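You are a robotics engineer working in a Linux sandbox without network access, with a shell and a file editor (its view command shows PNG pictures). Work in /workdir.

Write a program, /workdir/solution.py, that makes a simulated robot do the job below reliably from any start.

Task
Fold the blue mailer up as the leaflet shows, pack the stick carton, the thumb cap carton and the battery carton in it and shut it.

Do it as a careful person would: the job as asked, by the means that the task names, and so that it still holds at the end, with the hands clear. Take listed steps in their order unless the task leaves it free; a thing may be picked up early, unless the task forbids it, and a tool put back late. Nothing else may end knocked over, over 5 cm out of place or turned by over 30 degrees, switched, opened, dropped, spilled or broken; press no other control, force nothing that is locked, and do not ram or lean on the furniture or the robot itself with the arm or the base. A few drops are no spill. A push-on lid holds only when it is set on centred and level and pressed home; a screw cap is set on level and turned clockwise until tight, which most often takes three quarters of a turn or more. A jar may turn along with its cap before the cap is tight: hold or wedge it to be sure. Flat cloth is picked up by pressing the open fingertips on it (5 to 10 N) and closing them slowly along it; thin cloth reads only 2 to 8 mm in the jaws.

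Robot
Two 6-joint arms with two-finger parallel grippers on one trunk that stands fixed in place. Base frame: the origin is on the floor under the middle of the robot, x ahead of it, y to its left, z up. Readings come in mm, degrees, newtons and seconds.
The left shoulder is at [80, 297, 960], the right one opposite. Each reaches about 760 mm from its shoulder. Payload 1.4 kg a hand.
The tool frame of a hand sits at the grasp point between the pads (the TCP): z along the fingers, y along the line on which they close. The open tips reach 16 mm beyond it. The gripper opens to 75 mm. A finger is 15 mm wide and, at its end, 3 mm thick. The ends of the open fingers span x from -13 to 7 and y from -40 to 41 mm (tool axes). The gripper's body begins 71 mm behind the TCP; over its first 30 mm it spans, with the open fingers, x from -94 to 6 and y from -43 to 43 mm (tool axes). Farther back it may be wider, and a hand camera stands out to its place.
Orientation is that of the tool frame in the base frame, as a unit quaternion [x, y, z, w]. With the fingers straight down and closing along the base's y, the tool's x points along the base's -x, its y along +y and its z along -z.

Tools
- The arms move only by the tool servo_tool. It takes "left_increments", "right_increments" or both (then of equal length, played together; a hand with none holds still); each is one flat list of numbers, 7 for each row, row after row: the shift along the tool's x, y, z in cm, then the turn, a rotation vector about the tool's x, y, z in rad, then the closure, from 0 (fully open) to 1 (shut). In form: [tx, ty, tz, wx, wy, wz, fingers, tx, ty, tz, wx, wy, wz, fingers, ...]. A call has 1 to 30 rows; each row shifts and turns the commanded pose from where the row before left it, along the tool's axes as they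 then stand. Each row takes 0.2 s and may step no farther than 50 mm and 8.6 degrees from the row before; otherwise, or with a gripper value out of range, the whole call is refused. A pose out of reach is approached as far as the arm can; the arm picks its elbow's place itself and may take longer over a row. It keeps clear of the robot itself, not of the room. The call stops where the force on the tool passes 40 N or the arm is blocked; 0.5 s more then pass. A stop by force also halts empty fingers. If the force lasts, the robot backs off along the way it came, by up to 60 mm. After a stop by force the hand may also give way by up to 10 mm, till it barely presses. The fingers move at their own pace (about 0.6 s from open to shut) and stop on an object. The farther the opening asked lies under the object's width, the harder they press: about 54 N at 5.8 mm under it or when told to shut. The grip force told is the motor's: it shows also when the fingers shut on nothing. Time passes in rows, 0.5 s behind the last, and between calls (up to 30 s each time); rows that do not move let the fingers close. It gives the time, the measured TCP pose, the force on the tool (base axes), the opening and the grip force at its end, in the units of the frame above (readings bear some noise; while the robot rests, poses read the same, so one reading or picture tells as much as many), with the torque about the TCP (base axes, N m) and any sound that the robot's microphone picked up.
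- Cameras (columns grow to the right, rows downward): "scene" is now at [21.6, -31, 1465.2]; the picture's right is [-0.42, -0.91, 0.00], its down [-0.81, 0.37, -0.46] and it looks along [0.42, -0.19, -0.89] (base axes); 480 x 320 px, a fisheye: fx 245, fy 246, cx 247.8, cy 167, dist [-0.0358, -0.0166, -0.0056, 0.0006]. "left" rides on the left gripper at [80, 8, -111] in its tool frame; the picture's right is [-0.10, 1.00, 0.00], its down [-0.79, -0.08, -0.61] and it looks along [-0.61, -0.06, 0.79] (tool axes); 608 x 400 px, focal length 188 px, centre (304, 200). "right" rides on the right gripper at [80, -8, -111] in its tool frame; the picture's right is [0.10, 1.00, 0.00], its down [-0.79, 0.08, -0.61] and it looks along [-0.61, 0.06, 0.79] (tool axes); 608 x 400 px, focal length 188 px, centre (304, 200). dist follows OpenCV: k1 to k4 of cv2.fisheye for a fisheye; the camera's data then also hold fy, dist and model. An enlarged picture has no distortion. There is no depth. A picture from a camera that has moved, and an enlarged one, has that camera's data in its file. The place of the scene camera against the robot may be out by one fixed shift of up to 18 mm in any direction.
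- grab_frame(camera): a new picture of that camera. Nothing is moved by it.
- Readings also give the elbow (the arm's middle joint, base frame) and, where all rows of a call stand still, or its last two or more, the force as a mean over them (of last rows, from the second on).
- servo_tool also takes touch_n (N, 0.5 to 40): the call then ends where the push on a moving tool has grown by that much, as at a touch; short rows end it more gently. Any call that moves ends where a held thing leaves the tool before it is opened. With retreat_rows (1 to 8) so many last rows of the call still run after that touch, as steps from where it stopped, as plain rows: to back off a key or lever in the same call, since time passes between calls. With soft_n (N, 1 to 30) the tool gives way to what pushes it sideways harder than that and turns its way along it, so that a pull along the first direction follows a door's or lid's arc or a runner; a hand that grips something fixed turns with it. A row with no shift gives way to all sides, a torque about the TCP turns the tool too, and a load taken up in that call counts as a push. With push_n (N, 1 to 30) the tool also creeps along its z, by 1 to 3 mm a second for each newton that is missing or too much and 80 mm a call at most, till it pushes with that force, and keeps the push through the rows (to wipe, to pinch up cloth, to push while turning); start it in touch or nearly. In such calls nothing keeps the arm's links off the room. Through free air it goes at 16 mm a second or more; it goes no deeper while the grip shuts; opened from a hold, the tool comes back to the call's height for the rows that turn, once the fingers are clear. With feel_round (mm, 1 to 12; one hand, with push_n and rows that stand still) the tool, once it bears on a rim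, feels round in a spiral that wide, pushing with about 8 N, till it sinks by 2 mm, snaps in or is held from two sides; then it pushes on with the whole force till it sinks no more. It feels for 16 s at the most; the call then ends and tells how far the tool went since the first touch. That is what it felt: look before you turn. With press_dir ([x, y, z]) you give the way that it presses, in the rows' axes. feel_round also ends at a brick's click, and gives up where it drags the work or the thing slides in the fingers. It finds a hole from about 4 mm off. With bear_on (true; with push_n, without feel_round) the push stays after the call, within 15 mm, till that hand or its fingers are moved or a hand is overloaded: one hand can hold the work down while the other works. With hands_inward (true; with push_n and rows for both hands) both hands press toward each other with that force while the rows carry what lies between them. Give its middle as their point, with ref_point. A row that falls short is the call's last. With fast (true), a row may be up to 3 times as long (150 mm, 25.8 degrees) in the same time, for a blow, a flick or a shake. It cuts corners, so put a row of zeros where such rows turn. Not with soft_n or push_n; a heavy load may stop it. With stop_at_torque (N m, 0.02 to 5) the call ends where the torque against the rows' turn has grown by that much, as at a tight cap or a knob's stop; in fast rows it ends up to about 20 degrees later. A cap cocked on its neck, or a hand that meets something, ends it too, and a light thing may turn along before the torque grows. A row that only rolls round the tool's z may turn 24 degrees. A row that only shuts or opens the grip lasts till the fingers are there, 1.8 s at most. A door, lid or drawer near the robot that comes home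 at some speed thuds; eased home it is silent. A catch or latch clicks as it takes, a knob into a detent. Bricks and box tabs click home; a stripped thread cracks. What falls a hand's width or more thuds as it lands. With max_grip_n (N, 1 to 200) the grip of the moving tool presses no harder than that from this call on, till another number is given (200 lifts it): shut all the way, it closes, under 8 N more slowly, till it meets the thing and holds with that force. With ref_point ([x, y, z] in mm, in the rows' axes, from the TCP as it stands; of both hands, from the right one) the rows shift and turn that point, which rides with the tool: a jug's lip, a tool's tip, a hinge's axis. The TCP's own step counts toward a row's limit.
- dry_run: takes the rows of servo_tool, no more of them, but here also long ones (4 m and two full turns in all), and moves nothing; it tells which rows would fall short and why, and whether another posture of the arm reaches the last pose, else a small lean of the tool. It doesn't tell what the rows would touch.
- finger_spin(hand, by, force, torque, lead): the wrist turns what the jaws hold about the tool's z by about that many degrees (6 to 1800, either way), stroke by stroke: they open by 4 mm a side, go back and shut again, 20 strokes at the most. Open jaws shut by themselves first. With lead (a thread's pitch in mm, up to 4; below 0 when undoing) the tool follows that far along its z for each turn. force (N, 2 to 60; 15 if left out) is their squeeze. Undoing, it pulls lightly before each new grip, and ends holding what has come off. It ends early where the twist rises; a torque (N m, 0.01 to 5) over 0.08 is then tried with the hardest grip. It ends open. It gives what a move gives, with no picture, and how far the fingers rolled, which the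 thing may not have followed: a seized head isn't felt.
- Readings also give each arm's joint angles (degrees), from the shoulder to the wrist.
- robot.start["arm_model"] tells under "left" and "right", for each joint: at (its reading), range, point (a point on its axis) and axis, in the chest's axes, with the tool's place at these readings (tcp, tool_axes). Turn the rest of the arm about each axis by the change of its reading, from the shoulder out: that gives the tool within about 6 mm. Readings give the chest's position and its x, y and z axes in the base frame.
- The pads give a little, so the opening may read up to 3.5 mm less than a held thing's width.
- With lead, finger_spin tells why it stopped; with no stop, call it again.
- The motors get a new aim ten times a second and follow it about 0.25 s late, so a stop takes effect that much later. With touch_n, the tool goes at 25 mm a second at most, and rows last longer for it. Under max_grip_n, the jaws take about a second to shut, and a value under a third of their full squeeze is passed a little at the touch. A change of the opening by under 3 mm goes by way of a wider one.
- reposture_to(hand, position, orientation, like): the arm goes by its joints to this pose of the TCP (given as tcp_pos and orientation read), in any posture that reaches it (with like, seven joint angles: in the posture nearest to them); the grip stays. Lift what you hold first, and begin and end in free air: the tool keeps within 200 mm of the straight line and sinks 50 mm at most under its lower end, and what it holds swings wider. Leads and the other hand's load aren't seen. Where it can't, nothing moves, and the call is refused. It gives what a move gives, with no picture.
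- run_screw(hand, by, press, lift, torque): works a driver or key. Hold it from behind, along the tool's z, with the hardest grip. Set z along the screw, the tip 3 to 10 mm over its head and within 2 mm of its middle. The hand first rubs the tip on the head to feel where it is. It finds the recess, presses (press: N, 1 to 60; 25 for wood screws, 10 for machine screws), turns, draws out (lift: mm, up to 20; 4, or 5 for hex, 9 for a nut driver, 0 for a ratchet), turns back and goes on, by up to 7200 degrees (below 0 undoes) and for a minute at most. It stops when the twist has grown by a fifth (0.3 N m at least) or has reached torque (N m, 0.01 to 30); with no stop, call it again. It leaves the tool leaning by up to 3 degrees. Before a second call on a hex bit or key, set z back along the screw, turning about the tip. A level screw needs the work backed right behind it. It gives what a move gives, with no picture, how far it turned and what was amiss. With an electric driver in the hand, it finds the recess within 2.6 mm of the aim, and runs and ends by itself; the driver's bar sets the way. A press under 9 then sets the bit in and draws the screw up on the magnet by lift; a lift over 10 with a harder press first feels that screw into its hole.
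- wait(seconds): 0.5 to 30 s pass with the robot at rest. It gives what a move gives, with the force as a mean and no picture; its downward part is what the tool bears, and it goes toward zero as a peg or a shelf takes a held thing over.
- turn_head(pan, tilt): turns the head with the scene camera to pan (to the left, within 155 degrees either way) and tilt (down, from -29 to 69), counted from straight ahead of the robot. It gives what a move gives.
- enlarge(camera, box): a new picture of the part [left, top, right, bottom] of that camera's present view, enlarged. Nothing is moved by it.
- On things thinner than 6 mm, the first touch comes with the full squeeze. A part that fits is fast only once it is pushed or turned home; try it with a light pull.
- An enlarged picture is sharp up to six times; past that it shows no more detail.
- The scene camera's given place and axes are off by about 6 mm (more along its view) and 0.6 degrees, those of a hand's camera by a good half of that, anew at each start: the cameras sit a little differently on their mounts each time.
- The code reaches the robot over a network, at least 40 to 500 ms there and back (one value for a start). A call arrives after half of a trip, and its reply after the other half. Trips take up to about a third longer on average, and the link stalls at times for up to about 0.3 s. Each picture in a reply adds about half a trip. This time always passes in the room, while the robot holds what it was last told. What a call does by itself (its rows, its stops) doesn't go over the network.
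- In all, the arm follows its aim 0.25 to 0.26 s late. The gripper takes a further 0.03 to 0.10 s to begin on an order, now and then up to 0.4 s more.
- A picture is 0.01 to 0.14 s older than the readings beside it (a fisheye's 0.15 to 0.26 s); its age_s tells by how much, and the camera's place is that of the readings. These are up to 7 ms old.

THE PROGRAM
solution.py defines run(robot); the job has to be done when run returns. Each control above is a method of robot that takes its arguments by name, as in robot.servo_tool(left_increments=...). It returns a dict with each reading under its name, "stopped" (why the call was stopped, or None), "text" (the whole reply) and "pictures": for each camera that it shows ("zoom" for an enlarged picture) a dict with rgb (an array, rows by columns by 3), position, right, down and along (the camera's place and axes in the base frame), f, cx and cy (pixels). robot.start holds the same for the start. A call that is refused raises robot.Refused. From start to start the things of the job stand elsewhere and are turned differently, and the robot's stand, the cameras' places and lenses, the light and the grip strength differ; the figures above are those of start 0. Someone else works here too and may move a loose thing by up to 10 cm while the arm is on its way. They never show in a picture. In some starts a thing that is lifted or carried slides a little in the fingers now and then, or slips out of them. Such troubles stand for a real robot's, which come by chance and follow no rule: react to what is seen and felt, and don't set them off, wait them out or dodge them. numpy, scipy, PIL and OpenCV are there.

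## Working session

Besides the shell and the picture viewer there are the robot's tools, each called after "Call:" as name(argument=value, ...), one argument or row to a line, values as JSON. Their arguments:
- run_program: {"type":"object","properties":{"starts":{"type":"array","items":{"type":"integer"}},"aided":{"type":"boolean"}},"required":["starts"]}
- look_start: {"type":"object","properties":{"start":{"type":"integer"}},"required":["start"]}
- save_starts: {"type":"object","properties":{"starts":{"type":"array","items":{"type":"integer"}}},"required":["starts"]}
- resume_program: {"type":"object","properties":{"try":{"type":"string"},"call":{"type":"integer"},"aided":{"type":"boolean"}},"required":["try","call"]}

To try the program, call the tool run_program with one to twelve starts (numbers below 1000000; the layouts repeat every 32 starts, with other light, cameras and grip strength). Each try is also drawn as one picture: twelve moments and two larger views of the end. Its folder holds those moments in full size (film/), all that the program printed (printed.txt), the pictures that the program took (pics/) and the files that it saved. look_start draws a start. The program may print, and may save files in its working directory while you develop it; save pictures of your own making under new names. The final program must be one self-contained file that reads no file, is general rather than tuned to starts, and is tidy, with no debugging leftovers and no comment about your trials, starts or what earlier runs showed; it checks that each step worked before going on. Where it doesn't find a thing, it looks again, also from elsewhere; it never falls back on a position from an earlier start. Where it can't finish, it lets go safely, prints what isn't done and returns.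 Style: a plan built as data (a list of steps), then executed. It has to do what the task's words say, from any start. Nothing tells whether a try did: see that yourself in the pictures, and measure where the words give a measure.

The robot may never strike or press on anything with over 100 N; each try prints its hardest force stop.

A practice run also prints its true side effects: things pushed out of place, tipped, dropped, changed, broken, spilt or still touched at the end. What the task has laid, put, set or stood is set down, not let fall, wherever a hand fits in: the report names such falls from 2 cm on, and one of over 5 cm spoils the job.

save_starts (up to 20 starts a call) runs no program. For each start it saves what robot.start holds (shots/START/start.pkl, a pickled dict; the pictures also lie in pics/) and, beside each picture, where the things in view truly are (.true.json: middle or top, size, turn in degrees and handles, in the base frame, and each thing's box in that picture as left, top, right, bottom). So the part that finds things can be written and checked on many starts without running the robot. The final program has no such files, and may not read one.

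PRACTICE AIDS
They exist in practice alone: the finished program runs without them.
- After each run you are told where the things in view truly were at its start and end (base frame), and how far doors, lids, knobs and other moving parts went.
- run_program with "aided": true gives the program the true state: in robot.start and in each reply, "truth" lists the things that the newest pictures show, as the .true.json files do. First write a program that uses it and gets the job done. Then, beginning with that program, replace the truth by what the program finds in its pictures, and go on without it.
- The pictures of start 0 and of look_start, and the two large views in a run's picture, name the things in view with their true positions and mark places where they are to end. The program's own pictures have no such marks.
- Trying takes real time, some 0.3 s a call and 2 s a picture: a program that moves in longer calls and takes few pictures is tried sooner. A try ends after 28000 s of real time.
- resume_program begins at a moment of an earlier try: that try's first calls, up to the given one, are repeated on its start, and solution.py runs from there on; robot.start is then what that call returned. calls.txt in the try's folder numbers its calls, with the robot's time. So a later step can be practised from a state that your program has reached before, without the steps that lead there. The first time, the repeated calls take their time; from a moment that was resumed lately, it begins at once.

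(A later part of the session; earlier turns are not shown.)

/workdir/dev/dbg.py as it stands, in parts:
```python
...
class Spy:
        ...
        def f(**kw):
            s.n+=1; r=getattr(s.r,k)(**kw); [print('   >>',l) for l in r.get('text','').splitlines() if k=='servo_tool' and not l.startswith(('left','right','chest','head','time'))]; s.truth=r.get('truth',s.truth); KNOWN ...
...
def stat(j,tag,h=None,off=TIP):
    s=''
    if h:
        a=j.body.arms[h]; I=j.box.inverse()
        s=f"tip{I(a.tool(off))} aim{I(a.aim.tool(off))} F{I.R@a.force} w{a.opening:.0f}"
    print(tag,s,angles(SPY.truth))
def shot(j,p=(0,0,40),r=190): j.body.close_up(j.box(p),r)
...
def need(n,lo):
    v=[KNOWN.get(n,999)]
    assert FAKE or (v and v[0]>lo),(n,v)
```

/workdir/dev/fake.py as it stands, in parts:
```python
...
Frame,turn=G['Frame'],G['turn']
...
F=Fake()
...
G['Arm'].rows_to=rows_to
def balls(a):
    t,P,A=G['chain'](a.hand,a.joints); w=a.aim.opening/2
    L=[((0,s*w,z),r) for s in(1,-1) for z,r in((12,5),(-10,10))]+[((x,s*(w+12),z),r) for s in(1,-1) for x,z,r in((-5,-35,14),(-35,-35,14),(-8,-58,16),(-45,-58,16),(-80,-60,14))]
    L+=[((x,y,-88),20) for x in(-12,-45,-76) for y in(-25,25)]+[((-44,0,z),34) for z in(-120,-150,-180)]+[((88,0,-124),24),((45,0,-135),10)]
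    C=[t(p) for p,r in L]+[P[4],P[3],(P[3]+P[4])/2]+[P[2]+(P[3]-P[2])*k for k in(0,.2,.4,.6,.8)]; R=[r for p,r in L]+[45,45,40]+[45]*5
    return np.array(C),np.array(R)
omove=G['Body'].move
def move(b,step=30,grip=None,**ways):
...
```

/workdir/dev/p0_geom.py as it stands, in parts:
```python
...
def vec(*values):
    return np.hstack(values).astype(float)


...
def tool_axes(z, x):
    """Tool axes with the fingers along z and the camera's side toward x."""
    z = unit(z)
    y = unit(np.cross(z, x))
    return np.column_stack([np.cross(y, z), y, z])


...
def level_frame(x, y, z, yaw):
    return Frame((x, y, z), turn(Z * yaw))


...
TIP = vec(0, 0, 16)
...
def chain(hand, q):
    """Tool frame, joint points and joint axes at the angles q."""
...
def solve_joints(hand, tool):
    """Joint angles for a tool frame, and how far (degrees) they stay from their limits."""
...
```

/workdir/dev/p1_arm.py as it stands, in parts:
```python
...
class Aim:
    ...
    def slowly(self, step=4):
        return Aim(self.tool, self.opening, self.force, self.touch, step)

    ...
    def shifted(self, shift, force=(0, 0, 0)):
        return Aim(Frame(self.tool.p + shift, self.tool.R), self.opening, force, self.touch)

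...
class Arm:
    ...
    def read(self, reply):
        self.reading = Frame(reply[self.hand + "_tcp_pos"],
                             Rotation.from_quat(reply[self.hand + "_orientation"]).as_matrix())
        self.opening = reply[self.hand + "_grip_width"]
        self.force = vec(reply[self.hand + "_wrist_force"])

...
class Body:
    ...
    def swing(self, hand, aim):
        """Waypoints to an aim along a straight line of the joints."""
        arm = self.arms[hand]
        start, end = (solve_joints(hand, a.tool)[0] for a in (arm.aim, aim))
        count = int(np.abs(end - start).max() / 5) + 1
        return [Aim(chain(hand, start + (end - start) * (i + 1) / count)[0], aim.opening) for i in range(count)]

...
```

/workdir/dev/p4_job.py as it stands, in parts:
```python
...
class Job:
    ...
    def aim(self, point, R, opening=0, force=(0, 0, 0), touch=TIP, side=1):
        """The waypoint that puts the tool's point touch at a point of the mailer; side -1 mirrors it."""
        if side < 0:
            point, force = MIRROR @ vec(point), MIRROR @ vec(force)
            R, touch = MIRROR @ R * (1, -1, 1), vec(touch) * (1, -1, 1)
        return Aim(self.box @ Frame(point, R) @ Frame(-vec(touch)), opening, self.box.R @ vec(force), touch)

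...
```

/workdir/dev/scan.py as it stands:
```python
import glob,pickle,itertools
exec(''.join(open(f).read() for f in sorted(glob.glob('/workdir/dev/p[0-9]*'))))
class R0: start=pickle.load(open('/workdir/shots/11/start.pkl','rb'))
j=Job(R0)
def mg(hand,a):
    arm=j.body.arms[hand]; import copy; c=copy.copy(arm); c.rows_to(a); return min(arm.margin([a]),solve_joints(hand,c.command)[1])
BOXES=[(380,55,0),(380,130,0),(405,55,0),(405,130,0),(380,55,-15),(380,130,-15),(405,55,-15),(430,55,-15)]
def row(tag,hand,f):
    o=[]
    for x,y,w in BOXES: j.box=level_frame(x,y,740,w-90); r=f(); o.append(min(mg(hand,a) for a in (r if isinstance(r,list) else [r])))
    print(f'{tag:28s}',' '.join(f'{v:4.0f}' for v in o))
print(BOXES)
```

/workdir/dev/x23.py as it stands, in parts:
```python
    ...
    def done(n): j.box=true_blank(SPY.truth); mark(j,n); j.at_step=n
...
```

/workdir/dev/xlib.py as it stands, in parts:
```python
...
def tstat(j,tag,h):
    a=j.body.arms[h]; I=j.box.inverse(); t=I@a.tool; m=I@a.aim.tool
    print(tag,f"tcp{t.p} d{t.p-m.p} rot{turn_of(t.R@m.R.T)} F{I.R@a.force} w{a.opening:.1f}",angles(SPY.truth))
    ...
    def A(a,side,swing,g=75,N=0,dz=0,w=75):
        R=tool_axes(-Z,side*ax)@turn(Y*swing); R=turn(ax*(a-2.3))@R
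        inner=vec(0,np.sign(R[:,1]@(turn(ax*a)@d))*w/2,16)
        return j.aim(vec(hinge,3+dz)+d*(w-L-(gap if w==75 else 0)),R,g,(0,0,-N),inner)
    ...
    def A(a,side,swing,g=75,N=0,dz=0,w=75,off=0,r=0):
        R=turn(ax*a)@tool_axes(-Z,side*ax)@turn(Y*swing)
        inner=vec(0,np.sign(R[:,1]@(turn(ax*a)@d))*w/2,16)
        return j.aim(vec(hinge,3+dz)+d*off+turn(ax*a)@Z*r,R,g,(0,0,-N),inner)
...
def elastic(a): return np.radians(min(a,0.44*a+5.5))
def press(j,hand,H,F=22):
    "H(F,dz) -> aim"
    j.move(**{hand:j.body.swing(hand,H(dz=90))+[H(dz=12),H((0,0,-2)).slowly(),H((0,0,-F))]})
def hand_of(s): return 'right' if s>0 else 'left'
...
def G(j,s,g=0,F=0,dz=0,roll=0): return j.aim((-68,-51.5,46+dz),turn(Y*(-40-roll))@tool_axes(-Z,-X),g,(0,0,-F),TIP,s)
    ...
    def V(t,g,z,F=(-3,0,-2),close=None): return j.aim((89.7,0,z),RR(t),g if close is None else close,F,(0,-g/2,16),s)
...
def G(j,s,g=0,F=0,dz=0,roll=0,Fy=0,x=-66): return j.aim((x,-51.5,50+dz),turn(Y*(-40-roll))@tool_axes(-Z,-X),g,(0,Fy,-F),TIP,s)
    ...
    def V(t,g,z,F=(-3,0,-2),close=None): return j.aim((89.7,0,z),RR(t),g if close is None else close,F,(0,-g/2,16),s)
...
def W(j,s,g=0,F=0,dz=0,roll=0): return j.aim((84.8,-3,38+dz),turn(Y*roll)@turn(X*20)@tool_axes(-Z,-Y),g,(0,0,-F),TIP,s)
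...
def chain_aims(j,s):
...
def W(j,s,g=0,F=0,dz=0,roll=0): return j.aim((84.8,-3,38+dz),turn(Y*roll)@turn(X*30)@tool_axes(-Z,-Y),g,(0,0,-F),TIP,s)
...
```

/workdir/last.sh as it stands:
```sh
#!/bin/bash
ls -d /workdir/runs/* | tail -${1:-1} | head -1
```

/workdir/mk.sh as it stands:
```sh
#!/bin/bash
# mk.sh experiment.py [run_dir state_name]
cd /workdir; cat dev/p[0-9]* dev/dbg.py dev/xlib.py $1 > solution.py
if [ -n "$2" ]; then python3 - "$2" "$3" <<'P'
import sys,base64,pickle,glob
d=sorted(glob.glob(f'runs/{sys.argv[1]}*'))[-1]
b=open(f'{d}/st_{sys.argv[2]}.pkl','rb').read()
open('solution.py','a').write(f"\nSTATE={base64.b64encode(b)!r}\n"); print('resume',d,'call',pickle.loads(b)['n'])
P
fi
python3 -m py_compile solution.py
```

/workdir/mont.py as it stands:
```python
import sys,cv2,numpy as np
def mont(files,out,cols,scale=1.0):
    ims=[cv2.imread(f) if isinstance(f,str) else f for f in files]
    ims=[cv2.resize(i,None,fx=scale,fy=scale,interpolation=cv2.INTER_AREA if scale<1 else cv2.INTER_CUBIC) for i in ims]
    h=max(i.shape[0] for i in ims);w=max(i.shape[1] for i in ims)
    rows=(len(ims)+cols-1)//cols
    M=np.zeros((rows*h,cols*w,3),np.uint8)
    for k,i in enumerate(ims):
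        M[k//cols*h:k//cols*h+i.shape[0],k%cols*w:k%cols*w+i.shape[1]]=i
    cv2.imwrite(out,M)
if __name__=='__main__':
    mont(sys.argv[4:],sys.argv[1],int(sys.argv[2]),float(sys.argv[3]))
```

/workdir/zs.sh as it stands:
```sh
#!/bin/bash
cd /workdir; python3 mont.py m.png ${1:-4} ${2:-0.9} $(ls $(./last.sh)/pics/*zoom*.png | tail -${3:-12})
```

```bash
cd /workdir
cat >> dev/xlib.py <<'E'
def lock(j,s):
    b=j.body; h=hand_of(s); mv=lambda w,**k:j.move(**{h:w},**k); U,K,V=chain_aims(j,s)
    mv([V(0,g,20,(-1,0,0)) for g in (26,18)]+[V(0,12,20,(0,0,0),0)]*5+[V(0,10,20,(0,0,0),13)]*3,grip=26); tstat(j,'hard',h)
    mv([V(0,10,24,(0,0,0),13)]+[V(0,10,24,(0,0,0),0)]*5+[V(0,10,z,(0,0,-F),0) for z,F in((22,5),(18,10),(14,14),(11,16),(10,16),(10,16))],grip=6); tstat(j,'slid',h)
    mv([V(0,10,13,(0,0,0),0)]+[V(0,10,13,(0,0,0),25)]*4+[V(0,10,100,(0,0,0),25).shifted(j.box.R@Y*-25)],grip=200); tstat(j,'up',h)
    T=lambda z,F=0,y=-10:j.aim((84,y,z),turn(X*18)@turn(Y*10)@tool_axes(-Z,X),0,(0,0,-F),TIP,s)
    mv([T(100,y=-25),T(86),T(75,2).slowly(),T(75,27),T(75,27),T(75,27)]); stat(j,'press',h)
    mv([T(75),T(110)]); shot(j,(70*s,0,50),120); tstat(j,'pressed',h)
def hinge(p,axis,a): return Frame(p,turn(axis*a))@Frame(-vec(p))
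def lid_frame(bw,lid): return hinge((0,51.5,1.5),X,bw)@hinge((0,122.3,1.5),X,lid)
def WG(j,s,bw,lid,a,g=0,back=0,F=0):
    P=lid_frame(bw,lid)@hinge((76.7,0,1.5),-Y,a); R=turn(Z*-30)@tool_axes(-Y,X)
    return j.aim(P(vec(76.7+44,122.3+54,1.5)-back*R[:,2]),P.R@R,g,(0,0,-F),TIP,s)
def wings(j):
    b=j.body; bw=KNOWN.get('BW',86); l0=KNOWN.get('Lid',0); both=lambda f,**k:j.move(**{hand_of(s):f(s) for s in(1,-1)},**k)
    both(lambda s:b.swing(hand_of(s),WG(j,s,bw,l0,0,40,80))); 
    both(lambda s:[WG(j,s,bw,l0,0,40,80),WG(j,s,bw,l0,0,40,35),WG(j,s,bw,l0,0,40).slowly(10)]+[WG(j,s,bw,l0,0,g) for g in(25,12,0,0,0)],grip=200); shot(j,(0,40,100),220); tstat(j,'pinch','left'); tstat(j,'pinch','right')
    both(lambda s:[WG(j,s,bw,-4,a,F=1) for a in range(0,101,5)]); shot(j,(0,20,100),180); tstat(j,'folded','left'); tstat(j,'folded','right')
    both(lambda s:[WG(j,s,bw,l,np.interp(l,(15,30),(100,92)),F=2) for l in range(0,36,5)]); shot(j,(0,20,100),180); tstat(j,'pulled','left'); tstat(j,'pulled','right')
    both(lambda s:[WG(j,s,bw,35,90,14)]*3+[WG(j,s,bw,35,90,14,45)]); shot(j,(0,20,100),180); tstat(j,'free','left')
    both(lambda s:[WG(j,s,bw,20,60,14,70)]); shot(j,(0,20,100),180); tstat(j,'away','left')
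E
python3 - <<'E'
s=open('/workdir/dev/x23.py').read()
s+='''    if j.at_step=='rolled2':
        need('LWT',78)
        j.move(right=[W(j,1),W(j,1)]+[W(j,1,25)]*3+[W(j,1,25,dz=70).shifted(j.box.R@Y*-30),W(j,1,25,dz=110).shifted(j.box.R@vec(90,-40,0))],left=[b.arms['left'].aim.shifted(j.box.R@vec(-80,-30,40))]); shot(j); done('box')
    if j.at_step=='box':
        wings(j); done('wings')
'''
open('/workdir/dev/x23.py','w').write(s)
E
./mk.sh dev/x23.py 068 rolled; python3 dev/fake.py | grep -E '!!|##|Error'
```

```text
resume runs/068_start11 call 157
## side {'rm': 57, 'rc': 40, 'lm': 41, 'lc': 32}
## prelock2 {'rm': 58, 'rc': 40, 'lm': 30, 'lc': 41}
## rolled2 {'lm': 49, 'lc': 39}
## box {'rm': 51, 'rc': 50, 'lm': 50, 'lc': 99}
   !! right margin 35 chest 3 at [ 76.7 -62.4 125.3] q [ 59.   8. 140. -13. 136.  42.]
## wings {'rm': 13, 'rc': 3, 'lm': 8, 'lc': 8}
```

```bash
cd /workdir; python3 - <<'E'
s=open('/workdir/dev/xlib.py').read()
s=s.replace("    both(lambda s:[WG(j,s,bw,-4,a,F=1)","    j.box=level_frame(425,0,740,-90); both(lambda s:[WG(j,s,bw,l0,0).shifted(Z*5).slowly(8)]); tstat(j,'moved','left')\n    both(lambda s:[WG(j,s,bw,-4,a,F=1)")
open('/workdir/dev/xlib.py','w').write(s)
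E
./mk.sh dev/x23.py 068 rolled; python3 dev/fake.py | grep -E '!!|##|Error'
```

```text
resume runs/068_start11 call 157
## side {'rm': 57, 'rc': 40, 'lm': 41, 'lc': 32}
## prelock2 {'rm': 58, 'rc': 40, 'lm': 30, 'lc': 41}
## rolled2 {'lm': 49, 'lc': 39}
## box {'rm': 51, 'rc': 50, 'lm': 50, 'lc': 99}
## wings {'rm': 13, 'rc': 26, 'lm': 8, 'lc': 32}
```

Call:
resume_program(
  try="068_start11",
  call=157,
  aided=true,
)

```text
start 11: the program ran to its end; ended at 521 s after 32 calls; force stops 0; side effects: none; picture: runs/069_start11/film.png
truly, at the start (base frame, mm): blue mailer middle [407.0, 59.0, 741.0], turned -83.0 degrees; stick carton middle [381.0, -243.0, 748.0], turned 163.0 degrees; blue mailer inside top [411.0, 59.0, 743.0], turned -83.0 degrees; thumb cap carton middle [583.0, -174.0, 748.0], turned 2.0 degrees; battery carton middle [354.0, -139.0, 748.0], turned -106.0 degrees; blue mailer front wall middle [321.0, 48.0, 741.0], turned to 0.0 degrees (shut 90.0, open 0.0); blue mailer right front ear middle [336.0, -59.0, 741.0], turned to -0.0 degrees (shut 90.0, open 0.0); blue mailer left front ear middle [308.0, 155.0, 741.0], turned to -0.0 degrees (shut 90.0, open 0.0); blue mailer right inner wall middle [432.0, -140.0, 741.0], turned to -0.0 degrees (shut 90.0, open 0.0); blue mailer right wall top middle [428.0, -103.0, 741.0], turned to -0.0 degrees (shut 90.0, open 0.0); blue mailer right outer wall middle [423.0, -64.0, 741.0], turned to -0.0 degrees (shut 90.0, open 0.0); blue mailer left outer wall middle [391.0, 182.0, 741.0], turned to -0.0 degrees (shut 90.0, open 0.0); blue mailer left wall top middle [386.0, 220.0, 741.0], turned to -0.0 degrees (shut 90.0, open 0.0); blue mailer back wall middle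 [493.0, 70.0, 741.0], turned to -0.0 degrees (shut 90.0, open 0.0); blue mailer right back ear middle [505.0, -37.0, 741.0], turned to 0.0 degrees (shut 90.0, open 0.0); blue mailer left inner wall middle [381.0, 258.0, 741.0], turned to -0.0 degrees (shut 90.0, open 0.0)
truly, at the end (base frame, mm): blue mailer middle [379.0, 0.0, 741.0], turned -91.0 degrees; stick carton middle [393.0, -212.0, 748.0], turned -179.0 degrees; blue mailer inside top [383.0, 0.0, 743.0], turned -91.0 degrees; thumb cap carton middle [583.0, -174.0, 748.0], turned 2.0 degrees; battery carton middle [499.0, -279.0, 748.0], turned 178.0 degrees; blue mailer right lid wing middle [409.0, -94.0, 862.0], turned to 49.5 degrees (shut 90.0, open 0.0); blue mailer left lid wing middle [411.0, 94.0, 862.0], turned to 49.2 degrees (shut 90.0, open 0.0); blue mailer right wall top middle [378.0, -85.0, 813.0], turned to 80.5 degrees (shut 90.0, open 0.0); blue mailer left wall top middle [380.0, 86.0, 813.0], turned to 89.7 degrees (shut 90.0, open 0.0); blue mailer tuck flap middle [431.0, 0.0, 944.0], turned to -1.4 degrees (shut 90.0, open 0.0); blue mailer left front ear middle [348.0, 86.0, 778.0], turned to 89.8 degrees (shut 90.0, open 0.0); blue mailer right inner wall middle [378.0, -81.0, 779.0], turned to 98.9 degrees (shut 90.0, open 0.0); blue mailer left outer wall middle [380.0, 89.0, 777.0], turned to 89.6 degrees (shut 90.0, open 0.0); blue mailer right outer wall middle [378.0, -88.0, 777.0], turned to 89.7 degrees (shut 90.0, open 0.0); blue mailer right front ear middle [346.0, -84.0, 778.0], turned to 89.5 degrees (shut 90.0, open 0.0); blue mailer left inner wall middle [380.0, 82.0, 778.0], turned to 89.7 degrees (shut 90.0, open 0.0)
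truly, parts that move: blue mailer front wall turns from 90 (shut) to 0 (open) degrees: 0 at the start, 0 to 84.5 on the way, 84.5 at the end; blue mailer right front ear turns from 90 (shut) to 0 (open) degrees: -0 at the start, -0 to 90 on the way, 89.5 at the end; blue mailer left front ear turns from 90 (shut) to 0 (open) degrees: -0 at the start, -0 to 98.3 on the way, 89.8 at the end; blue mailer right inner wall turns from 90 (shut) to 0 (open) degrees: -0 at the start, -0 to 110.8 on the way, 98.9 at the end; blue mailer right wall top turns from 90 (shut) to 0 (open) degrees: -0 at the start, -0 to 94 on the way, 80.5 at the end; blue mailer right outer wall turns from 90 (shut) to 0 (open) degrees: -0 at the start, -0 to 90.3 on the way, 89.7 at the end; blue mailer left outer wall turns from 90 (shut) to 0 (open) degrees: -0 at the start, -0 to 90.3 on the way, 89.6 at the end; blue mailer left wall top turns from 90 (shut) to 0 (open) degrees: -0 at the start, -0 to 93.1 on the way, 89.7 at the end
0 RIW=99 RLW=-1 ROW=90 RWT=82
## box call 177 M(396,27,741) -91 t0 LBE=90 LFE=90 LIW=90 LLW=-1 LOW=90 LWT=90 RFE=90 RIW=99 RLW=-1 ROW=90 RWT=80
pinch tcp[-128.5   48.9  136.1] d[ 0.2 -2.6 -4. ] rot[-0.2 -0.  -0.1] F[ 0.2 -0.5  0.6] w2.3 M(396,26,742) -89 t1 LBE=90 LIW=90 LLW=-1 LOW=90 LWT=90 Lid=-1 RFE=90 RIW=99 RLW=1 ROW=90 RWT=80
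pinch tcp[129.   51.1 137.2] d[ 0.3 -0.3 -3. ] rot[-0.5 -0.2 -0.3] F[ 0.4 -1.6  1.6] w2.3 M(396,26,742) -89 t1 LBE=90 LIW=90 LLW=-1 LOW=90 LWT=90 Lid=-1 RFE=90 RIW=99 RLW=1 ROW=90 RWT=80
moved tcp[-130.    49.1  142.9] d[-1.3 -2.4 -2.3] rot[-0.1  0.2  0.1] F[-2.2 -5.1 -0.4] w2.3 M(425,1,748) -89 t1 LBE=90 LIW=90 LLW=-1 LOW=90 LWT=90 Lid=-1 RFE=90 RIW=99 ROW=90 RWT=80
   >> stops so far: 1
   >> stopped in row 20 (left hand): the arm was blocked (arm near the other arm); the commanded pose is now the measured one
STOPPED stopped in row 20 (left hand): the arm was blocked (arm near the other arm); the commanded pose is now the measured one
folded tcp[-81.2   1.8 139.3] d[0. 0. 0.] rot[0. 0. 0.] F[0.7 1.6 0.6] w2.3 M(422,-1,746) -88 t5 LFE=90 LIW=90 LLW=86 LOW=90 LWT=90 Lid=1 RFE=90 RIW=99 RLW=89 ROW=90 RWT=80
folded tcp[ 80.9   4.8 140.4] d[0. 0. 0.] rot[0. 0. 0.] F[-0.7  0.9  0.4] w2.3 M(422,-1,746) -88 t5 LFE=90 LIW=90 LLW=86 LOW=90 LWT=90 Lid=1 RFE=90 RIW=99 RLW=89 ROW=90 RWT=80
   >> stops so far: 1
STOPPED ['left hand out of reach, approached as far as the arm can: row 2 (row 2: the arm would meet the other arm; short by 7.0 mm and 4.0 degrees)']
pulled tcp[-77.5   1.7 138.1] d[0. 0. 0.] rot[0. 0. 0.] F[ 0.7  1.9 -0.2] w2.3 M(425,1,743) -91 t2 LFE=90 LIW=90 LLW=92 LOW=90 LWT=90 RFE=90 RIW=99 RLW=93 ROW=90 RWT=80
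pulled tcp[ 74.6  -1.2 138.5] d[0. 0. 0.] rot[0. 0. 0.] F[0.5 0.7 1.8] w2.3 M(425,1,743) -91 t2 LFE=90 LIW=90 LLW=92 LOW=90 LWT=90 RFE=90 RIW=99 RLW=93 ROW=90 RWT=80
   >> stops so far: 1
STOPPED ['left hand out of reach, approached as far as the arm can: row 1 (row 1: the arm would meet the other arm; short by 3.0 mm and 3.0 degrees)']
free tcp[-78.6  -6.1 130.7] d[0. 0. 0.] rot[0. 0. 0.] F[ 2.3  3.3 -0.6] w17.1 M(426,2,742) -92 t0 LFE=90 LIW=90 LLW=91 LOW=90 LWT=90 RFE=90 RIW=99 RLW=91 ROW=90 RWT=80
   >> stops so far: 1
away tcp[-118.9  -65.4  170.1] d[ 1.3 -0.1  4.2] rot[ 0.6 -0.6  0.1] F[0.8 2.6 1. ] w14.1 M(379,0,741) -91 t0 LFE=90 LIW=90 LLW=49 LOW=90 LWT=90 RFE=90 RIW=99 RLW=50 ROW=90 RWT=80 TF=-1
## wings call 189 M(379,0,741) -91 t0 LFE=90 LIW=90 LLW=49 LOW=90 LWT=90 RFE=90 RIW=99 RLW=50 ROW=90 RWT=80 TF=-1
```

```bash
cd /workdir; cut -c1-190 runs/069_start11/printed.txt | head -16; ./zs.sh 4 0.8 12; cp runs/069_start11/film.png f.png
```

```text
grasp tcp[ 86.7 -13.8  48.5] d[ 1.9 -2.8 -3.4] rot[-0.5 -0.5 -1.2] F[-0.8  0.3 16.1] w8.7 M(401,31,741) -91 t0 BW=91 LBE=94 LFE=98 RFE=90 RIW=99 RLW=-1 ROW=90 RWT=81
## side call 161 M(401,31,741) -91 t0 BW=91 FW=84 LBE=86 LFE=98 Lid=-2 RFE=90 RIW=99 RLW=-1 ROW=90 RWT=81
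lifted tcp[ 89.6 -15.2  75.1] d[ 4.  -4.2 -4.7] rot[-1.1 -1.2  0. ] F[-1.1  0.1 -1.5] w8.7 M(392,31,767) -90 t2 BW=91 FW=84 Lid=-1 RFE=89 RIW=100 RLW=-1 ROW=90 RWT=81
lowered tcp[ 89.5 -15.6  48.3] d[ 4.7 -4.6 -3.6] rot[-0.9 -1.2 -0.3] F[ 1.  -2.5 16. ] w8.7 M(395,27,742) -91 t0 BW=91 FW=84 LIW=6 LOW=9 LWT=6 Lid=-1 RFE=90 RIW=99 RLW=-1 ROW=90 RWT=82
120 tcp[-73.   -8.7  64. ] d[ 0.5 -1.3  2.8] rot[-0.1 -0.5 -0.1] F[-4.9 -2.   2.8] w49.0 M(396,27,741) -91 t0 FW=84 LBE=90 LFE=97 LIW=19 LLW=-2 LOW=90 LWT=93 RFE=90 RIW=99 ROW=90 RWT=82
150 tcp[-72.1  -9.   25.6] d[ 0.6 -1.  -0.3] rot[-0.3  0.3 -0.2] F[-2.8 -1.5  2.6] w34.2 M(396,27,741) -91 t0 FW=84 LBE=90 LFE=93 LIW=66 LOW=90 LWT=93 RFE=90 RIW=99 RLW=-1 ROW=90 RWT=82
## prelock2 call 169 M(396,27,741) -91 t0 FW=84 LBE=90 LFE=93 LIW=66 LOW=90 LWT=93 RFE=90 RIW=99 RLW=-1 ROW=90 RWT=82
hard tcp[-84.8  -7.8  31.5] d[-0.1  0.2 -2.3] rot[-0.1  0.1  0.3] F[ 1.8  1.3 -1.2] w12.9 M(396,27,741) -91 t0 FW=84 LBE=90 LFE=90 LIW=109 LOW=90 LWT=70 RFE=90 RIW=99 RLW=-1 ROW=90 RWT=82
   >> heard: click
slid tcp[-85.1 -13.   20. ] d[-0.4 -5.  -3.9] rot[-1.3 -0.1 -0.5] F[ 0.4  1.2 18.2] w9.1 M(396,27,741) -91 t0 FW=84 LBE=90 LFE=89 LIW=91 LOW=90 LWT=90 RFE=90 RIW=99 RLW=-1 ROW=90 RWT=82
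up tcp[-83.8 -34.2 113.3] d[ 0.9 -1.2 -0.5] rot[-0.1 -0.1 -0.1] F[ 1.  -0.1 -1.2] w25.5 M(396,27,741) -91 t0 FW=84 LFE=89 LIW=90 LLW=-1 LOW=90 LWT=90 RFE=90 RIW=99 RLW=-1 ROW=90 RWT=82
press tip[-84.9 -19.5  66. ] aim[-84. -10.  75.] F[-0.2 -3.2 28.6] w0 M(396,27,741) -91 t0 LBE=90 LFE=90 LIW=90 LLW=-1 LOW=90 LWT=90 RFE=90 RIW=99 RLW=-1 ROW=90 RWT=82
pressed tcp[-85.9 -15.3 124. ] d[ 0.8 -0.5 -1. ] rot[ 0.1 -0.3 -0.1] F[-0.5 -1.9 -2. ] w0.0 M(396,27,741) -91 t0 FW=84 LFE=90 LIW=90 LLW=-1 LOW=90 LWT=90 RFE=90 RIW=99 RLW=-1 ROW=90 RWT=82
## rolled2 call 175 M(396,27,741) -91 t0 FW=84 LFE=90 LIW=90 LLW=-1 LOW=90 LWT=90 RFE=90 RIW=99 RLW=-1 ROW=90 RWT=82
## box call 177 M(396,27,741) -91 t0 LBE=90 LFE=90 LIW=90 LLW=-1 LOW=90 LWT=90 RFE=90 RIW=99 RLW=-1 ROW=90 RWT=80
pinch tcp[-128.5   48.9  136.1] d[ 0.2 -2.6 -4. ] rot[-0.2 -0.  -0.1] F[ 0.2 -0.5  0.6] w2.3 M(396,26,742) -89 t1 LBE=90 LIW=90 LLW=-1 LOW=90 LWT=90 Lid=-1 RFE=90 RIW=99 RLW=1 ROW=90 RWT=80
```

View /workdir/m.png

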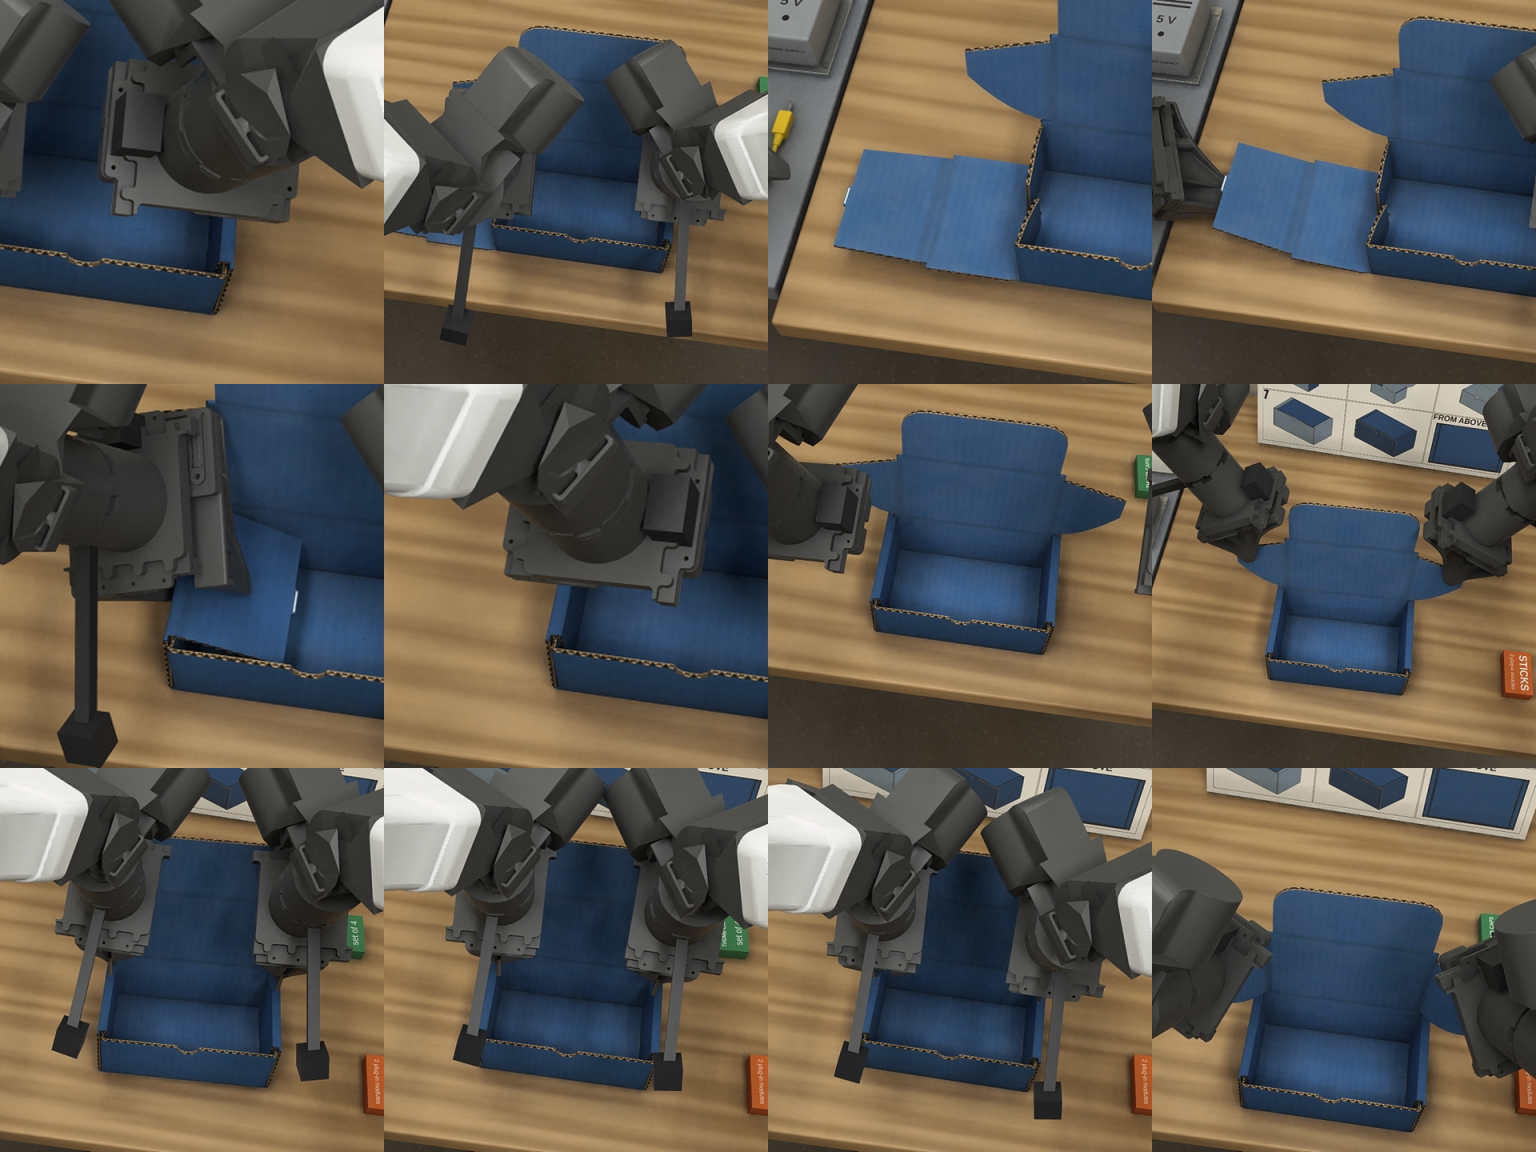

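```bash
cd /workdir
python3 - <<'E'
s=open('/workdir/dev/fake.py').read()
s=s.replace("    return np.array(C),np.array(R)","    C+=[P[4]+A[4]*G['HANDS'][a.hand]*k for k in(30,60)]; R+=[34,34]\n    return np.array(C),np.array(R)")
open('/workdir/dev/fake.py','w').write(s)
E
python3 dev/fake.py | grep -E '!!|##|Error'
cat > /tmp/s.py <<'E'
exec(open('/workdir/dev/scan.py').read().split('BOXES=')[0]); exec(open('/workdir/dev/xlib.py').read())
f=open('/workdir/dev/fake.py').read(); G=globals(); exec(f[f.index('def balls'):f.index('omove=')])
import copy
def gap(l,r):
    S=[]
    for h,aim in(('left',l),('right',r)):
        c=copy.copy(j.body.arms[h]); c.aim=aim; c.joints=solve_joints(h,aim.tool)[0]; S.append(balls(c))
    return (np.linalg.norm(S[0][0][:,None]-S[1][0],axis=2)-S[0][1][:,None]-S[1][1]).min()
def WG(j,s,bw,lid,a,ln):
    P=lid_frame(bw,lid)@hinge((76.7,0,1.5),-Y,a); R=turn(Z*-ln)@tool_axes(-Y,X)
    return j.aim(P(vec(76.7+44,122.3+54,1.5)),P.R@R,0,(0,0,0),TIP,s)
if __name__=='__main__':
  j.box=level_frame(425,0,740,-90); print(chain('left',solve_joints('left',WG(j,-1,90,0,90,30).tool)[0])[2][4])
  for x in(425,460,490):
   j.box=level_frame(x,0,740,-90)
   for L,R in((30,30),(45,45),(60,60),(25,50),(20,60),(30,65)):
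    print(x,L,R,[(round(gap(WG(j,-1,90,l,a,L),WG(j,1,90,l,a,R))),round(mg('left',WG(j,-1,90,l,a,L))),round(mg('right',WG(j,1,90,l,a,R)))) for l,a in((0,0),(0,87),(0,93),(15,93),(30,90))])
E
python3 /tmp/s.py
```

```text
   !! arms 21 mm at row 0 balls [34, 18]
## side {'rm': 57, 'rc': 40, 'lm': 41, 'lc': 32}
## prelock2 {'rm': 58, 'rc': 40, 'lm': 30, 'lc': 41}
## rolled2 {'lm': 49, 'lc': 39}
## box {'rm': 51, 'rc': 50, 'lm': 50, 'lc': 99}
   !! arms -13 mm at row 20 balls [34, 34]
   !! arms -15 mm at row 3 balls [34, 34]
   !! arms 23 mm at row 4 balls [34, 34]
## wings {'rm': 13, 'rc': 26, 'lm': 8, 'lc': 32}
[ 0.74085495 -0.51785963  0.4277328 ]
425 30 30 [(151, 34, 34), (35, 60, 60), (12, 57, 57), (12, 54, 54), (30, 36, 36)]
425 45 45 [(208, 41, 41), (43, 55, 55), (8, 58, 58), (14, 41, 41), (50, 25, 25)]
425 60 60 [(238, 28, 28), (56, 40, 40), (12, 44, 44), (29, 31, 31), (63, -20, -20)]
425 25 50 [(180, 31, 38), (65, 52, 49), (39, 50, 53), (43, 59, 37), (65, 40, 10)]
425 20 60 [(190, 28, 28), (77, 45, 40), (60, 43, 44), (60, 64, 31), (68, 45, -20)]
425 30 65 [(217, 34, 23), (77, 60, 36), (55, 57, 40), (57, 54, 18), (67, 36, -33)]
460 30 30 [(151, 24, 24), (39, 58, 58), (16, 55, 55), (17, 61, 61), (37, 42, 42)]
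460 45 45 [(208, 33, 33), (48, 62, 62), (14, 61, 61), (21, 46, 46), (55, 26, 26)]
460 60 60 [(238, 28, 28), (61, 46, 46), (18, 50, 50), (35, 33, 33), (63, -15, -15)]
460 25 50 [(180, 21, 35), (68, 50, 56), (41, 47, 57), (46, 64, 42), (65, 46, 12)]
460 20 60 [(190, 18, 28), (77, 41, 46), (60, 38, 50), (60, 66, 33), (68, 51, -15)]
460 30 65 [(217, 24, 23), (77, 58, 42), (57, 55, 46), (57, 61, 19), (67, 42, -27)]
490 30 30 [(151, 11, 11), (43, 49, 48), (20, 46, 45), (22, 62, 62), (41, 48, 48)]
490 45 45 [(208, 19, 19), (52, 67, 67), (18, 62, 62), (25, 52, 52), (59, 27, 27)]
490 60 60 [(238, 25, 25), (65, 52, 52), (22, 53, 53), (38, 34, 34), (63, -10, -10)]
490 25 50 [(180, 8, 21), (69, 38, 62), (43, 35, 59), (48, 66, 48), (65, 52, 15)]
490 20 60 [(190, 4, 25), (77, 28, 52), (60, 26, 53), (60, 63, 34), (68, 57, -10)]
490 30 65 [(217, 11, 23), (77, 49, 48), (57, 46, 50), (57, 62, 21), (67, 48, -21)]
```

```bash
cd /workdir; sed -i 's/for k in(30,60)\]; R+=\[34,34\]/for k in(35,70)]; R+=[34,34]/' dev/fake.py
cat >> dev/xlib.py <<'E'
def WG(j,s,bw,lid,a,g=0,back=0,F=0):
    P=lid_frame(bw,lid)@hinge((76.7,0,1.5),-Y,a); R=turn(Z*-(30 if s<0 else 60-0.6*max(lid,0)))@tool_axes(-Y,X)
    return j.aim(P(vec(76.7+(44 if s<0 else 40),122.3+56,1.5)-back*R[:,2]),P.R@R,g,(0,0,-F),TIP,s)
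def wings(j):
    b=j.body; bw=KNOWN.get('BW',90); l0=KNOWN.get('Lid',0); both=lambda f,**k:j.move(**{hand_of(s):f(s) for s in(1,-1)},**k)
    both(lambda s:b.swing(hand_of(s),WG(j,s,bw,l0,0,40,80))); 
    both(lambda s:[WG(j,s,bw,l0,0,40,80),WG(j,s,bw,l0,0,40,35),WG(j,s,bw,l0,0,40).slowly(10)]+[WG(j,s,bw,l0,0,g) for g in(25,12,0,0,0,0)],grip=20); tstat(j,'pinch','left'); tstat(j,'pinch','right')
    j.box=level_frame(430,0,740,-90); both(lambda s:[WG(j,s,bw,l0,0).shifted(Z*5).slowly(8)]); tstat(j,'moved','left')
    both(lambda s:[WG(j,s,bw,0,a,F=2) for a in range(0,99,7)]); shot(j,(0,20,100),180); tstat(j,'folded','left'); tstat(j,'folded','right')
    both(lambda s:[WG(j,s,bw,l,np.interp(l,(15,30),(98,92)),F=3) for l in range(0,36,5)]); shot(j,(0,20,100),180); tstat(j,'pulled','left'); tstat(j,'pulled','right')
    both(lambda s:[WG(j,s,bw,35,90,14)]*3+[WG(j,s,bw,35,90,14,40)],grip=200); shot(j,(0,20,100),180); tstat(j,'free','left')
    both(lambda s:[WG(j,s,bw,35,90,14,40).shifted(j.box.R@vec(110*s,0,40))]); shot(j,(0,20,100),180); tstat(j,'away','left')
def HT(j,s): return lambda F=(0,0,0),dz=0: j.aim((87+dz*.5,5,74+dz),turn(Y*42)@tool_axes(-Z,X),60,F,(-2,0,15),s)
def tuck_aim(j,s,bw,lid,a,F=0,gap=0,r=48):
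    P=lid_frame(bw,lid)@hinge((0,221.9,1.5),X,a); t=bw-90+lid+a
    R=turn(X*np.interp(t,(30,90,160),(-10,5,25)))@turn(Y*35)@tool_axes(-Z,X)
    n=P.R@Z; u=P.R@Y
    return j.aim(P((0,221.9+r,-gap-np.interp(t,(30,60,90,120,160),(3,2,2,2,3)))),R,0,F*n-0.4*F*u*(a<80),TIP,s)
def tuck(j,s=-1):
    b=j.body; h=hand_of(s); o=hand_of(-s); bw=KNOWN.get('BW',90); l0=KNOWN.get('Lid',35); mv=lambda w,**k:j.move(**{h:w},**k)
    press(j,o,HT(j,-s),15); stat(j,'hold',o)
    Q=lambda *a,**k:tuck_aim(j,s,bw,*a,**k); F=lambda a:0.5+0.24*elastic(a)/.048
    mv(b.swing(h,Q(l0,0,gap=20).shifted(Z*50))+[Q(l0,0,gap=20),Q(l0,0)]); shot(j,(0,0,100),180); stat(j,'at',h)
    L=lambda a:np.interp(a,(0,40,115),(l0,45,45))
    for A in(range(5,61,5),range(65,121,5)):
        mv([Q(L(a),a,F(a)) for a in A]); shot(j,(0,0,100),180); stat(j,f'to {A[-1]}',h)
    mv([Q(l,np.interp(l,(45,60,70),(120,116,110)),F(110),r=np.interp(l,(45,55,70),(48,44,28))) for l in range(48,71,3)]); shot(j,(0,0,100),180); stat(j,'in',h)
    mv([Q(70,105,0,gap=15,r=28),Q(70,105,0,gap=15,r=28).shifted(Z*70)]); shot(j,(0,0,100),180); stat(j,'off',h)
    def P(l,F=0,gap=0): return j.aim(lid_frame(bw,l)((0,205,-gap)),turn(Y*25)@tool_axes(-Z,X),0,(0,0,-F),TIP,s)
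    mv([P(65,gap=20),P(65)]+[P(l,4).slowly(6) for l in range(70,91,5)]+[P(90,12)]*3); shot(j,(0,0,100),180); stat(j,'shut',h)
    j.move(**{h:[P(90),P(90,gap=100)],o:[HT(j,-s)(),HT(j,-s)(dz=100)]}); b.robot.wait(seconds=5); shot(j,(0,0,70),150); stat(j,'end',h)
E
cat >> dev/x23.py <<'E'
    if j.at_step=='wings':
        need('Lid',15); tuck(j); done('shut')
E
./mk.sh dev/x23.py 069 box; python3 dev/fake.py | grep -E '!!|##|Error'
```

```text
resume runs/069_start11 call 177
   !! arms 13 mm at row 28 balls [25, 34]
   !! arms 10 mm at row 2 balls [25, 34]
## wings {'rm': 6, 'rc': 32, 'lm': 15, 'lc': 33}
   !! arms 13 mm at row 11 balls [13, 8]
   !! arms 12 mm at row 0 balls [13, 8]
## shut {'rm': 8, 'rc': 42, 'lm': 3, 'lc': 46}
```

```bash
cd /workdir; sed -i 's/P((0,221.9+r,/P((18,221.9+r,/; s/lid_frame(bw,l)((0,205,-gap))/lid_frame(bw,l)((20,205,-gap))/' dev/xlib.py; ./mk.sh dev/x23.py 069 box; python3 dev/fake.py | grep -E '!!|##|Error'
```

```text
resume runs/069_start11 call 177
   !! arms 13 mm at row 28 balls [25, 34]
   !! arms 10 mm at row 2 balls [25, 34]
## wings {'rm': 6, 'rc': 32, 'lm': 15, 'lc': 33}
## shut {'rm': 8, 'rc': 42, 'lm': 4, 'lc': 46}
```

Call:
resume_program(
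  try="069_start11",
  call=177,
  aided=true,
)

```text
start 11: the program crashed; ended at 525 s after 11 calls; force stops 0; side effects: none; picture: runs/070_start11/film.png
truly, at the start (base frame, mm): blue mailer middle [407.0, 59.0, 741.0], turned -83.0 degrees; stick carton middle [381.0, -243.0, 748.0], turned 163.0 degrees; blue mailer inside top [411.0, 59.0, 743.0], turned -83.0 degrees; thumb cap carton middle [583.0, -174.0, 748.0], turned 2.0 degrees; battery carton middle [354.0, -139.0, 748.0], turned -106.0 degrees; blue mailer front wall middle [321.0, 48.0, 741.0], turned to 0.0 degrees (shut 90.0, open 0.0); blue mailer right front ear middle [336.0, -59.0, 741.0], turned to -0.0 degrees (shut 90.0, open 0.0); blue mailer left front ear middle [308.0, 155.0, 741.0], turned to -0.0 degrees (shut 90.0, open 0.0); blue mailer right inner wall middle [432.0, -140.0, 741.0], turned to -0.0 degrees (shut 90.0, open 0.0); blue mailer right wall top middle [428.0, -103.0, 741.0], turned to -0.0 degrees (shut 90.0, open 0.0); blue mailer right outer wall middle [423.0, -64.0, 741.0], turned to -0.0 degrees (shut 90.0, open 0.0); blue mailer left outer wall middle [391.0, 182.0, 741.0], turned to -0.0 degrees (shut 90.0, open 0.0); blue mailer left wall top middle [386.0, 220.0, 741.0], turned to -0.0 degrees (shut 90.0, open 0.0); blue mailer back wall middle [493.0, 70.0, 741.0], turned to -0.0 degrees (shut 90.0, open 0.0); blue mailer right back ear middle [505.0, -37.0, 741.0], turned to 0.0 degrees (shut 90.0, open 0.0); blue mailer left inner wall middle [381.0, 258.0, 741.0], turned to -0.0 degrees (shut 90.0, open 0.0)
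truly, at the end (base frame, mm): blue mailer middle [388.0, -46.0, 741.0], turned -94.0 degrees; stick carton middle [393.0, -212.0, 748.0], turned -179.0 degrees; blue mailer inside top [392.0, -47.0, 743.0], turned -94.0 degrees; thumb cap carton middle [583.0, -174.0, 748.0], turned 2.0 degrees; battery carton middle [499.0, -279.0, 748.0], turned 178.0 degrees; blue mailer right lid wing middle [404.0, -144.0, 858.0], turned to 43.8 degrees (shut 90.0, open 0.0); blue mailer right wall top middle [381.0, -131.0, 813.0], turned to 80.4 degrees (shut 90.0, open 0.0); blue mailer right outer wall middle [381.0, -134.0, 777.0], turned to 89.7 degrees (shut 90.0, open 0.0); blue mailer right inner wall middle [382.0, -127.0, 779.0], turned to 98.9 degrees (shut 90.0, open 0.0); blue mailer right front ear middle [349.0, -129.0, 778.0], turned to 89.5 degrees (shut 90.0, open 0.0); blue mailer tuck flap middle [416.0, -48.0, 942.0], turned to -1.1 degrees (shut 90.0, open 0.0); blue mailer lid middle [429.0, -49.0, 862.0], turned to 8.7 degrees (shut 90.0, open 0.0); blue mailer left lid wing middle [420.0, 48.0, 858.0], turned to 41.8 degrees (shut 90.0, open 0.0); blue mailer left wall top middle [394.0, 39.0, 813.0], turned to 89.6 degrees (shut 90.0, open 0.0); blue mailer left front ear middle [363.0, 41.0, 778.0], turned to 89.7 degrees (shut 90.0, open 0.0); blue mailer front wall middle [333.0, -42.0, 777.0], turned to 84.5 degrees (shut 90.0, open 0.0)
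truly, parts that move: blue mailer front wall turns from 90 (shut) to 0 (open) degrees: 0 at the start, 0 to 84.5 on the way, 84.5 at the end; blue mailer right front ear turns from 90 (shut) to 0 (open) degrees: -0 at the start, -0 to 90 on the way, 89.5 at the end; blue mailer left front ear turns from 90 (shut) to 0 (open) degrees: -0 at the start, -0 to 98.3 on the way, 89.7 at the end; blue mailer right inner wall turns from 90 (shut) to 0 (open) degrees: -0 at the start, -0 to 99.8 on the way, 98.9 at the end; blue mailer right wall top turns from 90 (shut) to 0 (open) degrees: -0 at the start, -0 to 81.8 on the way, 80.4 at the end; blue mailer right outer wall turns from 90 (shut) to 0 (open) degrees: -0 at the start, -0 to 90.3 on the way, 89.7 at the end; blue mailer left outer wall turns from 90 (shut) to 0 (open) degrees: -0 at the start, -0 to 90.3 on the way, 89.6 at the end; blue mailer left wall top turns from 90 (shut) to 0 (open) degrees: -0 at the start, -0 to 93.1 on the way, 89.6 at the end
pinch tcp[-128.4   49.   137.5] d[ 0.3 -2.5 -4.6] rot[-0.3  0.1  0.2] F[-1.1 -0.6  0.7] w2.3 M(397,26,742) -90 t1 LBE=90 LFE=90 LIW=90 LLW=-1 LOW=90 LWT=90 Lid=-1 RFE=90 RIW=99 RLW=1 ROW=90 RWT=80
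pinch tcp[130.7  51.3 131.7] d[ 0.2 -0.2 -4.6] rot[-0.6 -0.3 -0.3] F[1.3 0.7 1.8] w2.7 M(397,26,742) -90 t1 LBE=90 LFE=90 LIW=90 LLW=-1 LOW=90 LWT=90 Lid=-1 RFE=90 RIW=99 RLW=1 ROW=90 RWT=80
moved tcp[-128.3   49.3  145.1] d[ 0.4 -2.2 -2. ] rot[ 0.   0.2 -0.1] F[-1.5 -4.4 -1. ] w2.3 M(432,0,749) -89 t0 LBE=90 LFE=90 LIW=90 LLW=-1 LOW=90 LWT=90 Lid=-1 RFE=90 RIW=99 RLW=1 ROW=90 RWT=80
folded tcp[-71.2  -2.4 137.3] d[-1.7 -2.4 -4.8] rot[-0.8  0.5 -0.2] F[-2.6 -2.5 -0.7] w2.7 M(431,-1,742) -89 t0 LBE=90 LFE=90 LIW=90 LLW=96 LOW=90 LWT=90 Lid=-1 RFE=90 RIW=99 RLW=99 ROW=90 RWT=80
folded tcp[ 71.   -2.8 131.1] d[ 1.8 -0.9 -5.2] rot[-1.1 -0.  -0.4] F[ 3.2 -2.8  2.5] w2.7 M(431,-1,742) -89 t0 LBE=90 LFE=90 LIW=90 LLW=96 LOW=90 LWT=90 Lid=-1 RFE=90 RIW=99 RLW=99 ROW=90 RWT=80
pulled tcp[-74.8 -31.7  98.4] d[ 0.1 -0.5 -1.4] rot[-0.   0.1 -0. ] F[0.3 1.3 3. ] w2.7 M(429,-2,742) -90 t0 LBE=90 LFE=90 LIW=90 LLW=92 LOW=90 LWT=90 Lid=32 RFE=90 RIW=99 RLW=91 ROW=90 RWT=80
pulled tcp[ 77.4 -31.4  93.8] d[ 2.4 -2.6 -5.9] rot[-1.3 -0.6 -0.1] F[-0.1 -0.7  4.2] w2.7 M(429,-2,742) -90 t0 LBE=90 LFE=90 LIW=90 LLW=92 LOW=90 LWT=90 Lid=32 RFE=90 RIW=99 RLW=91 ROW=90 RWT=80
free tcp[-79.2 -68.3 114.6] d[-2.5 -0.8 -2. ] rot[-0.1  0.6  0.1] F[ 0.8  2.1 -2.5] w14.4 M(377,-2,747) -90 t5 LBE=90 LFE=90 LIW=90 LLW=82 LOW=90 LWT=90 Lid=10 RFE=90 RIW=99 RLW=85 ROW=90 RWT=80
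away tcp[-184.7  -68.   157.1] d[ 2.  -0.6  0.5] rot[ 0.4 -0.2 -0.3] F[ 1.6  1.3 -2.7] w14.4 M(388,-46,741) -94 t0 FW=84 LFE=90 LLW=42 LOW=90 LWT=90 Lid=9 RFE=90 RIW=99 RLW=44 ROW=90 RWT=80 TF=-1
## wings call 188 M(388,-46,741) -94 t0 FW=84 LFE=90 LLW=42 LOW=90 LWT=90 Lid=9 RFE=90 RIW=99 RLW=44 ROW=90 RWT=80 TF=-1
Traceback (most recent call last):
  File "solution.py", line 1120, in run
    need('Lid',15); tuck(j); done('shut')
    ~~~~^^^^^^^^^^
  File "solution.py", line 591, in need
    assert FAKE or (v and v[0]>lo),(n,v)
           ^^^^^^^^^^^^^^^^^^^^^^^
AssertionError: ('Lid', [8.7])
```

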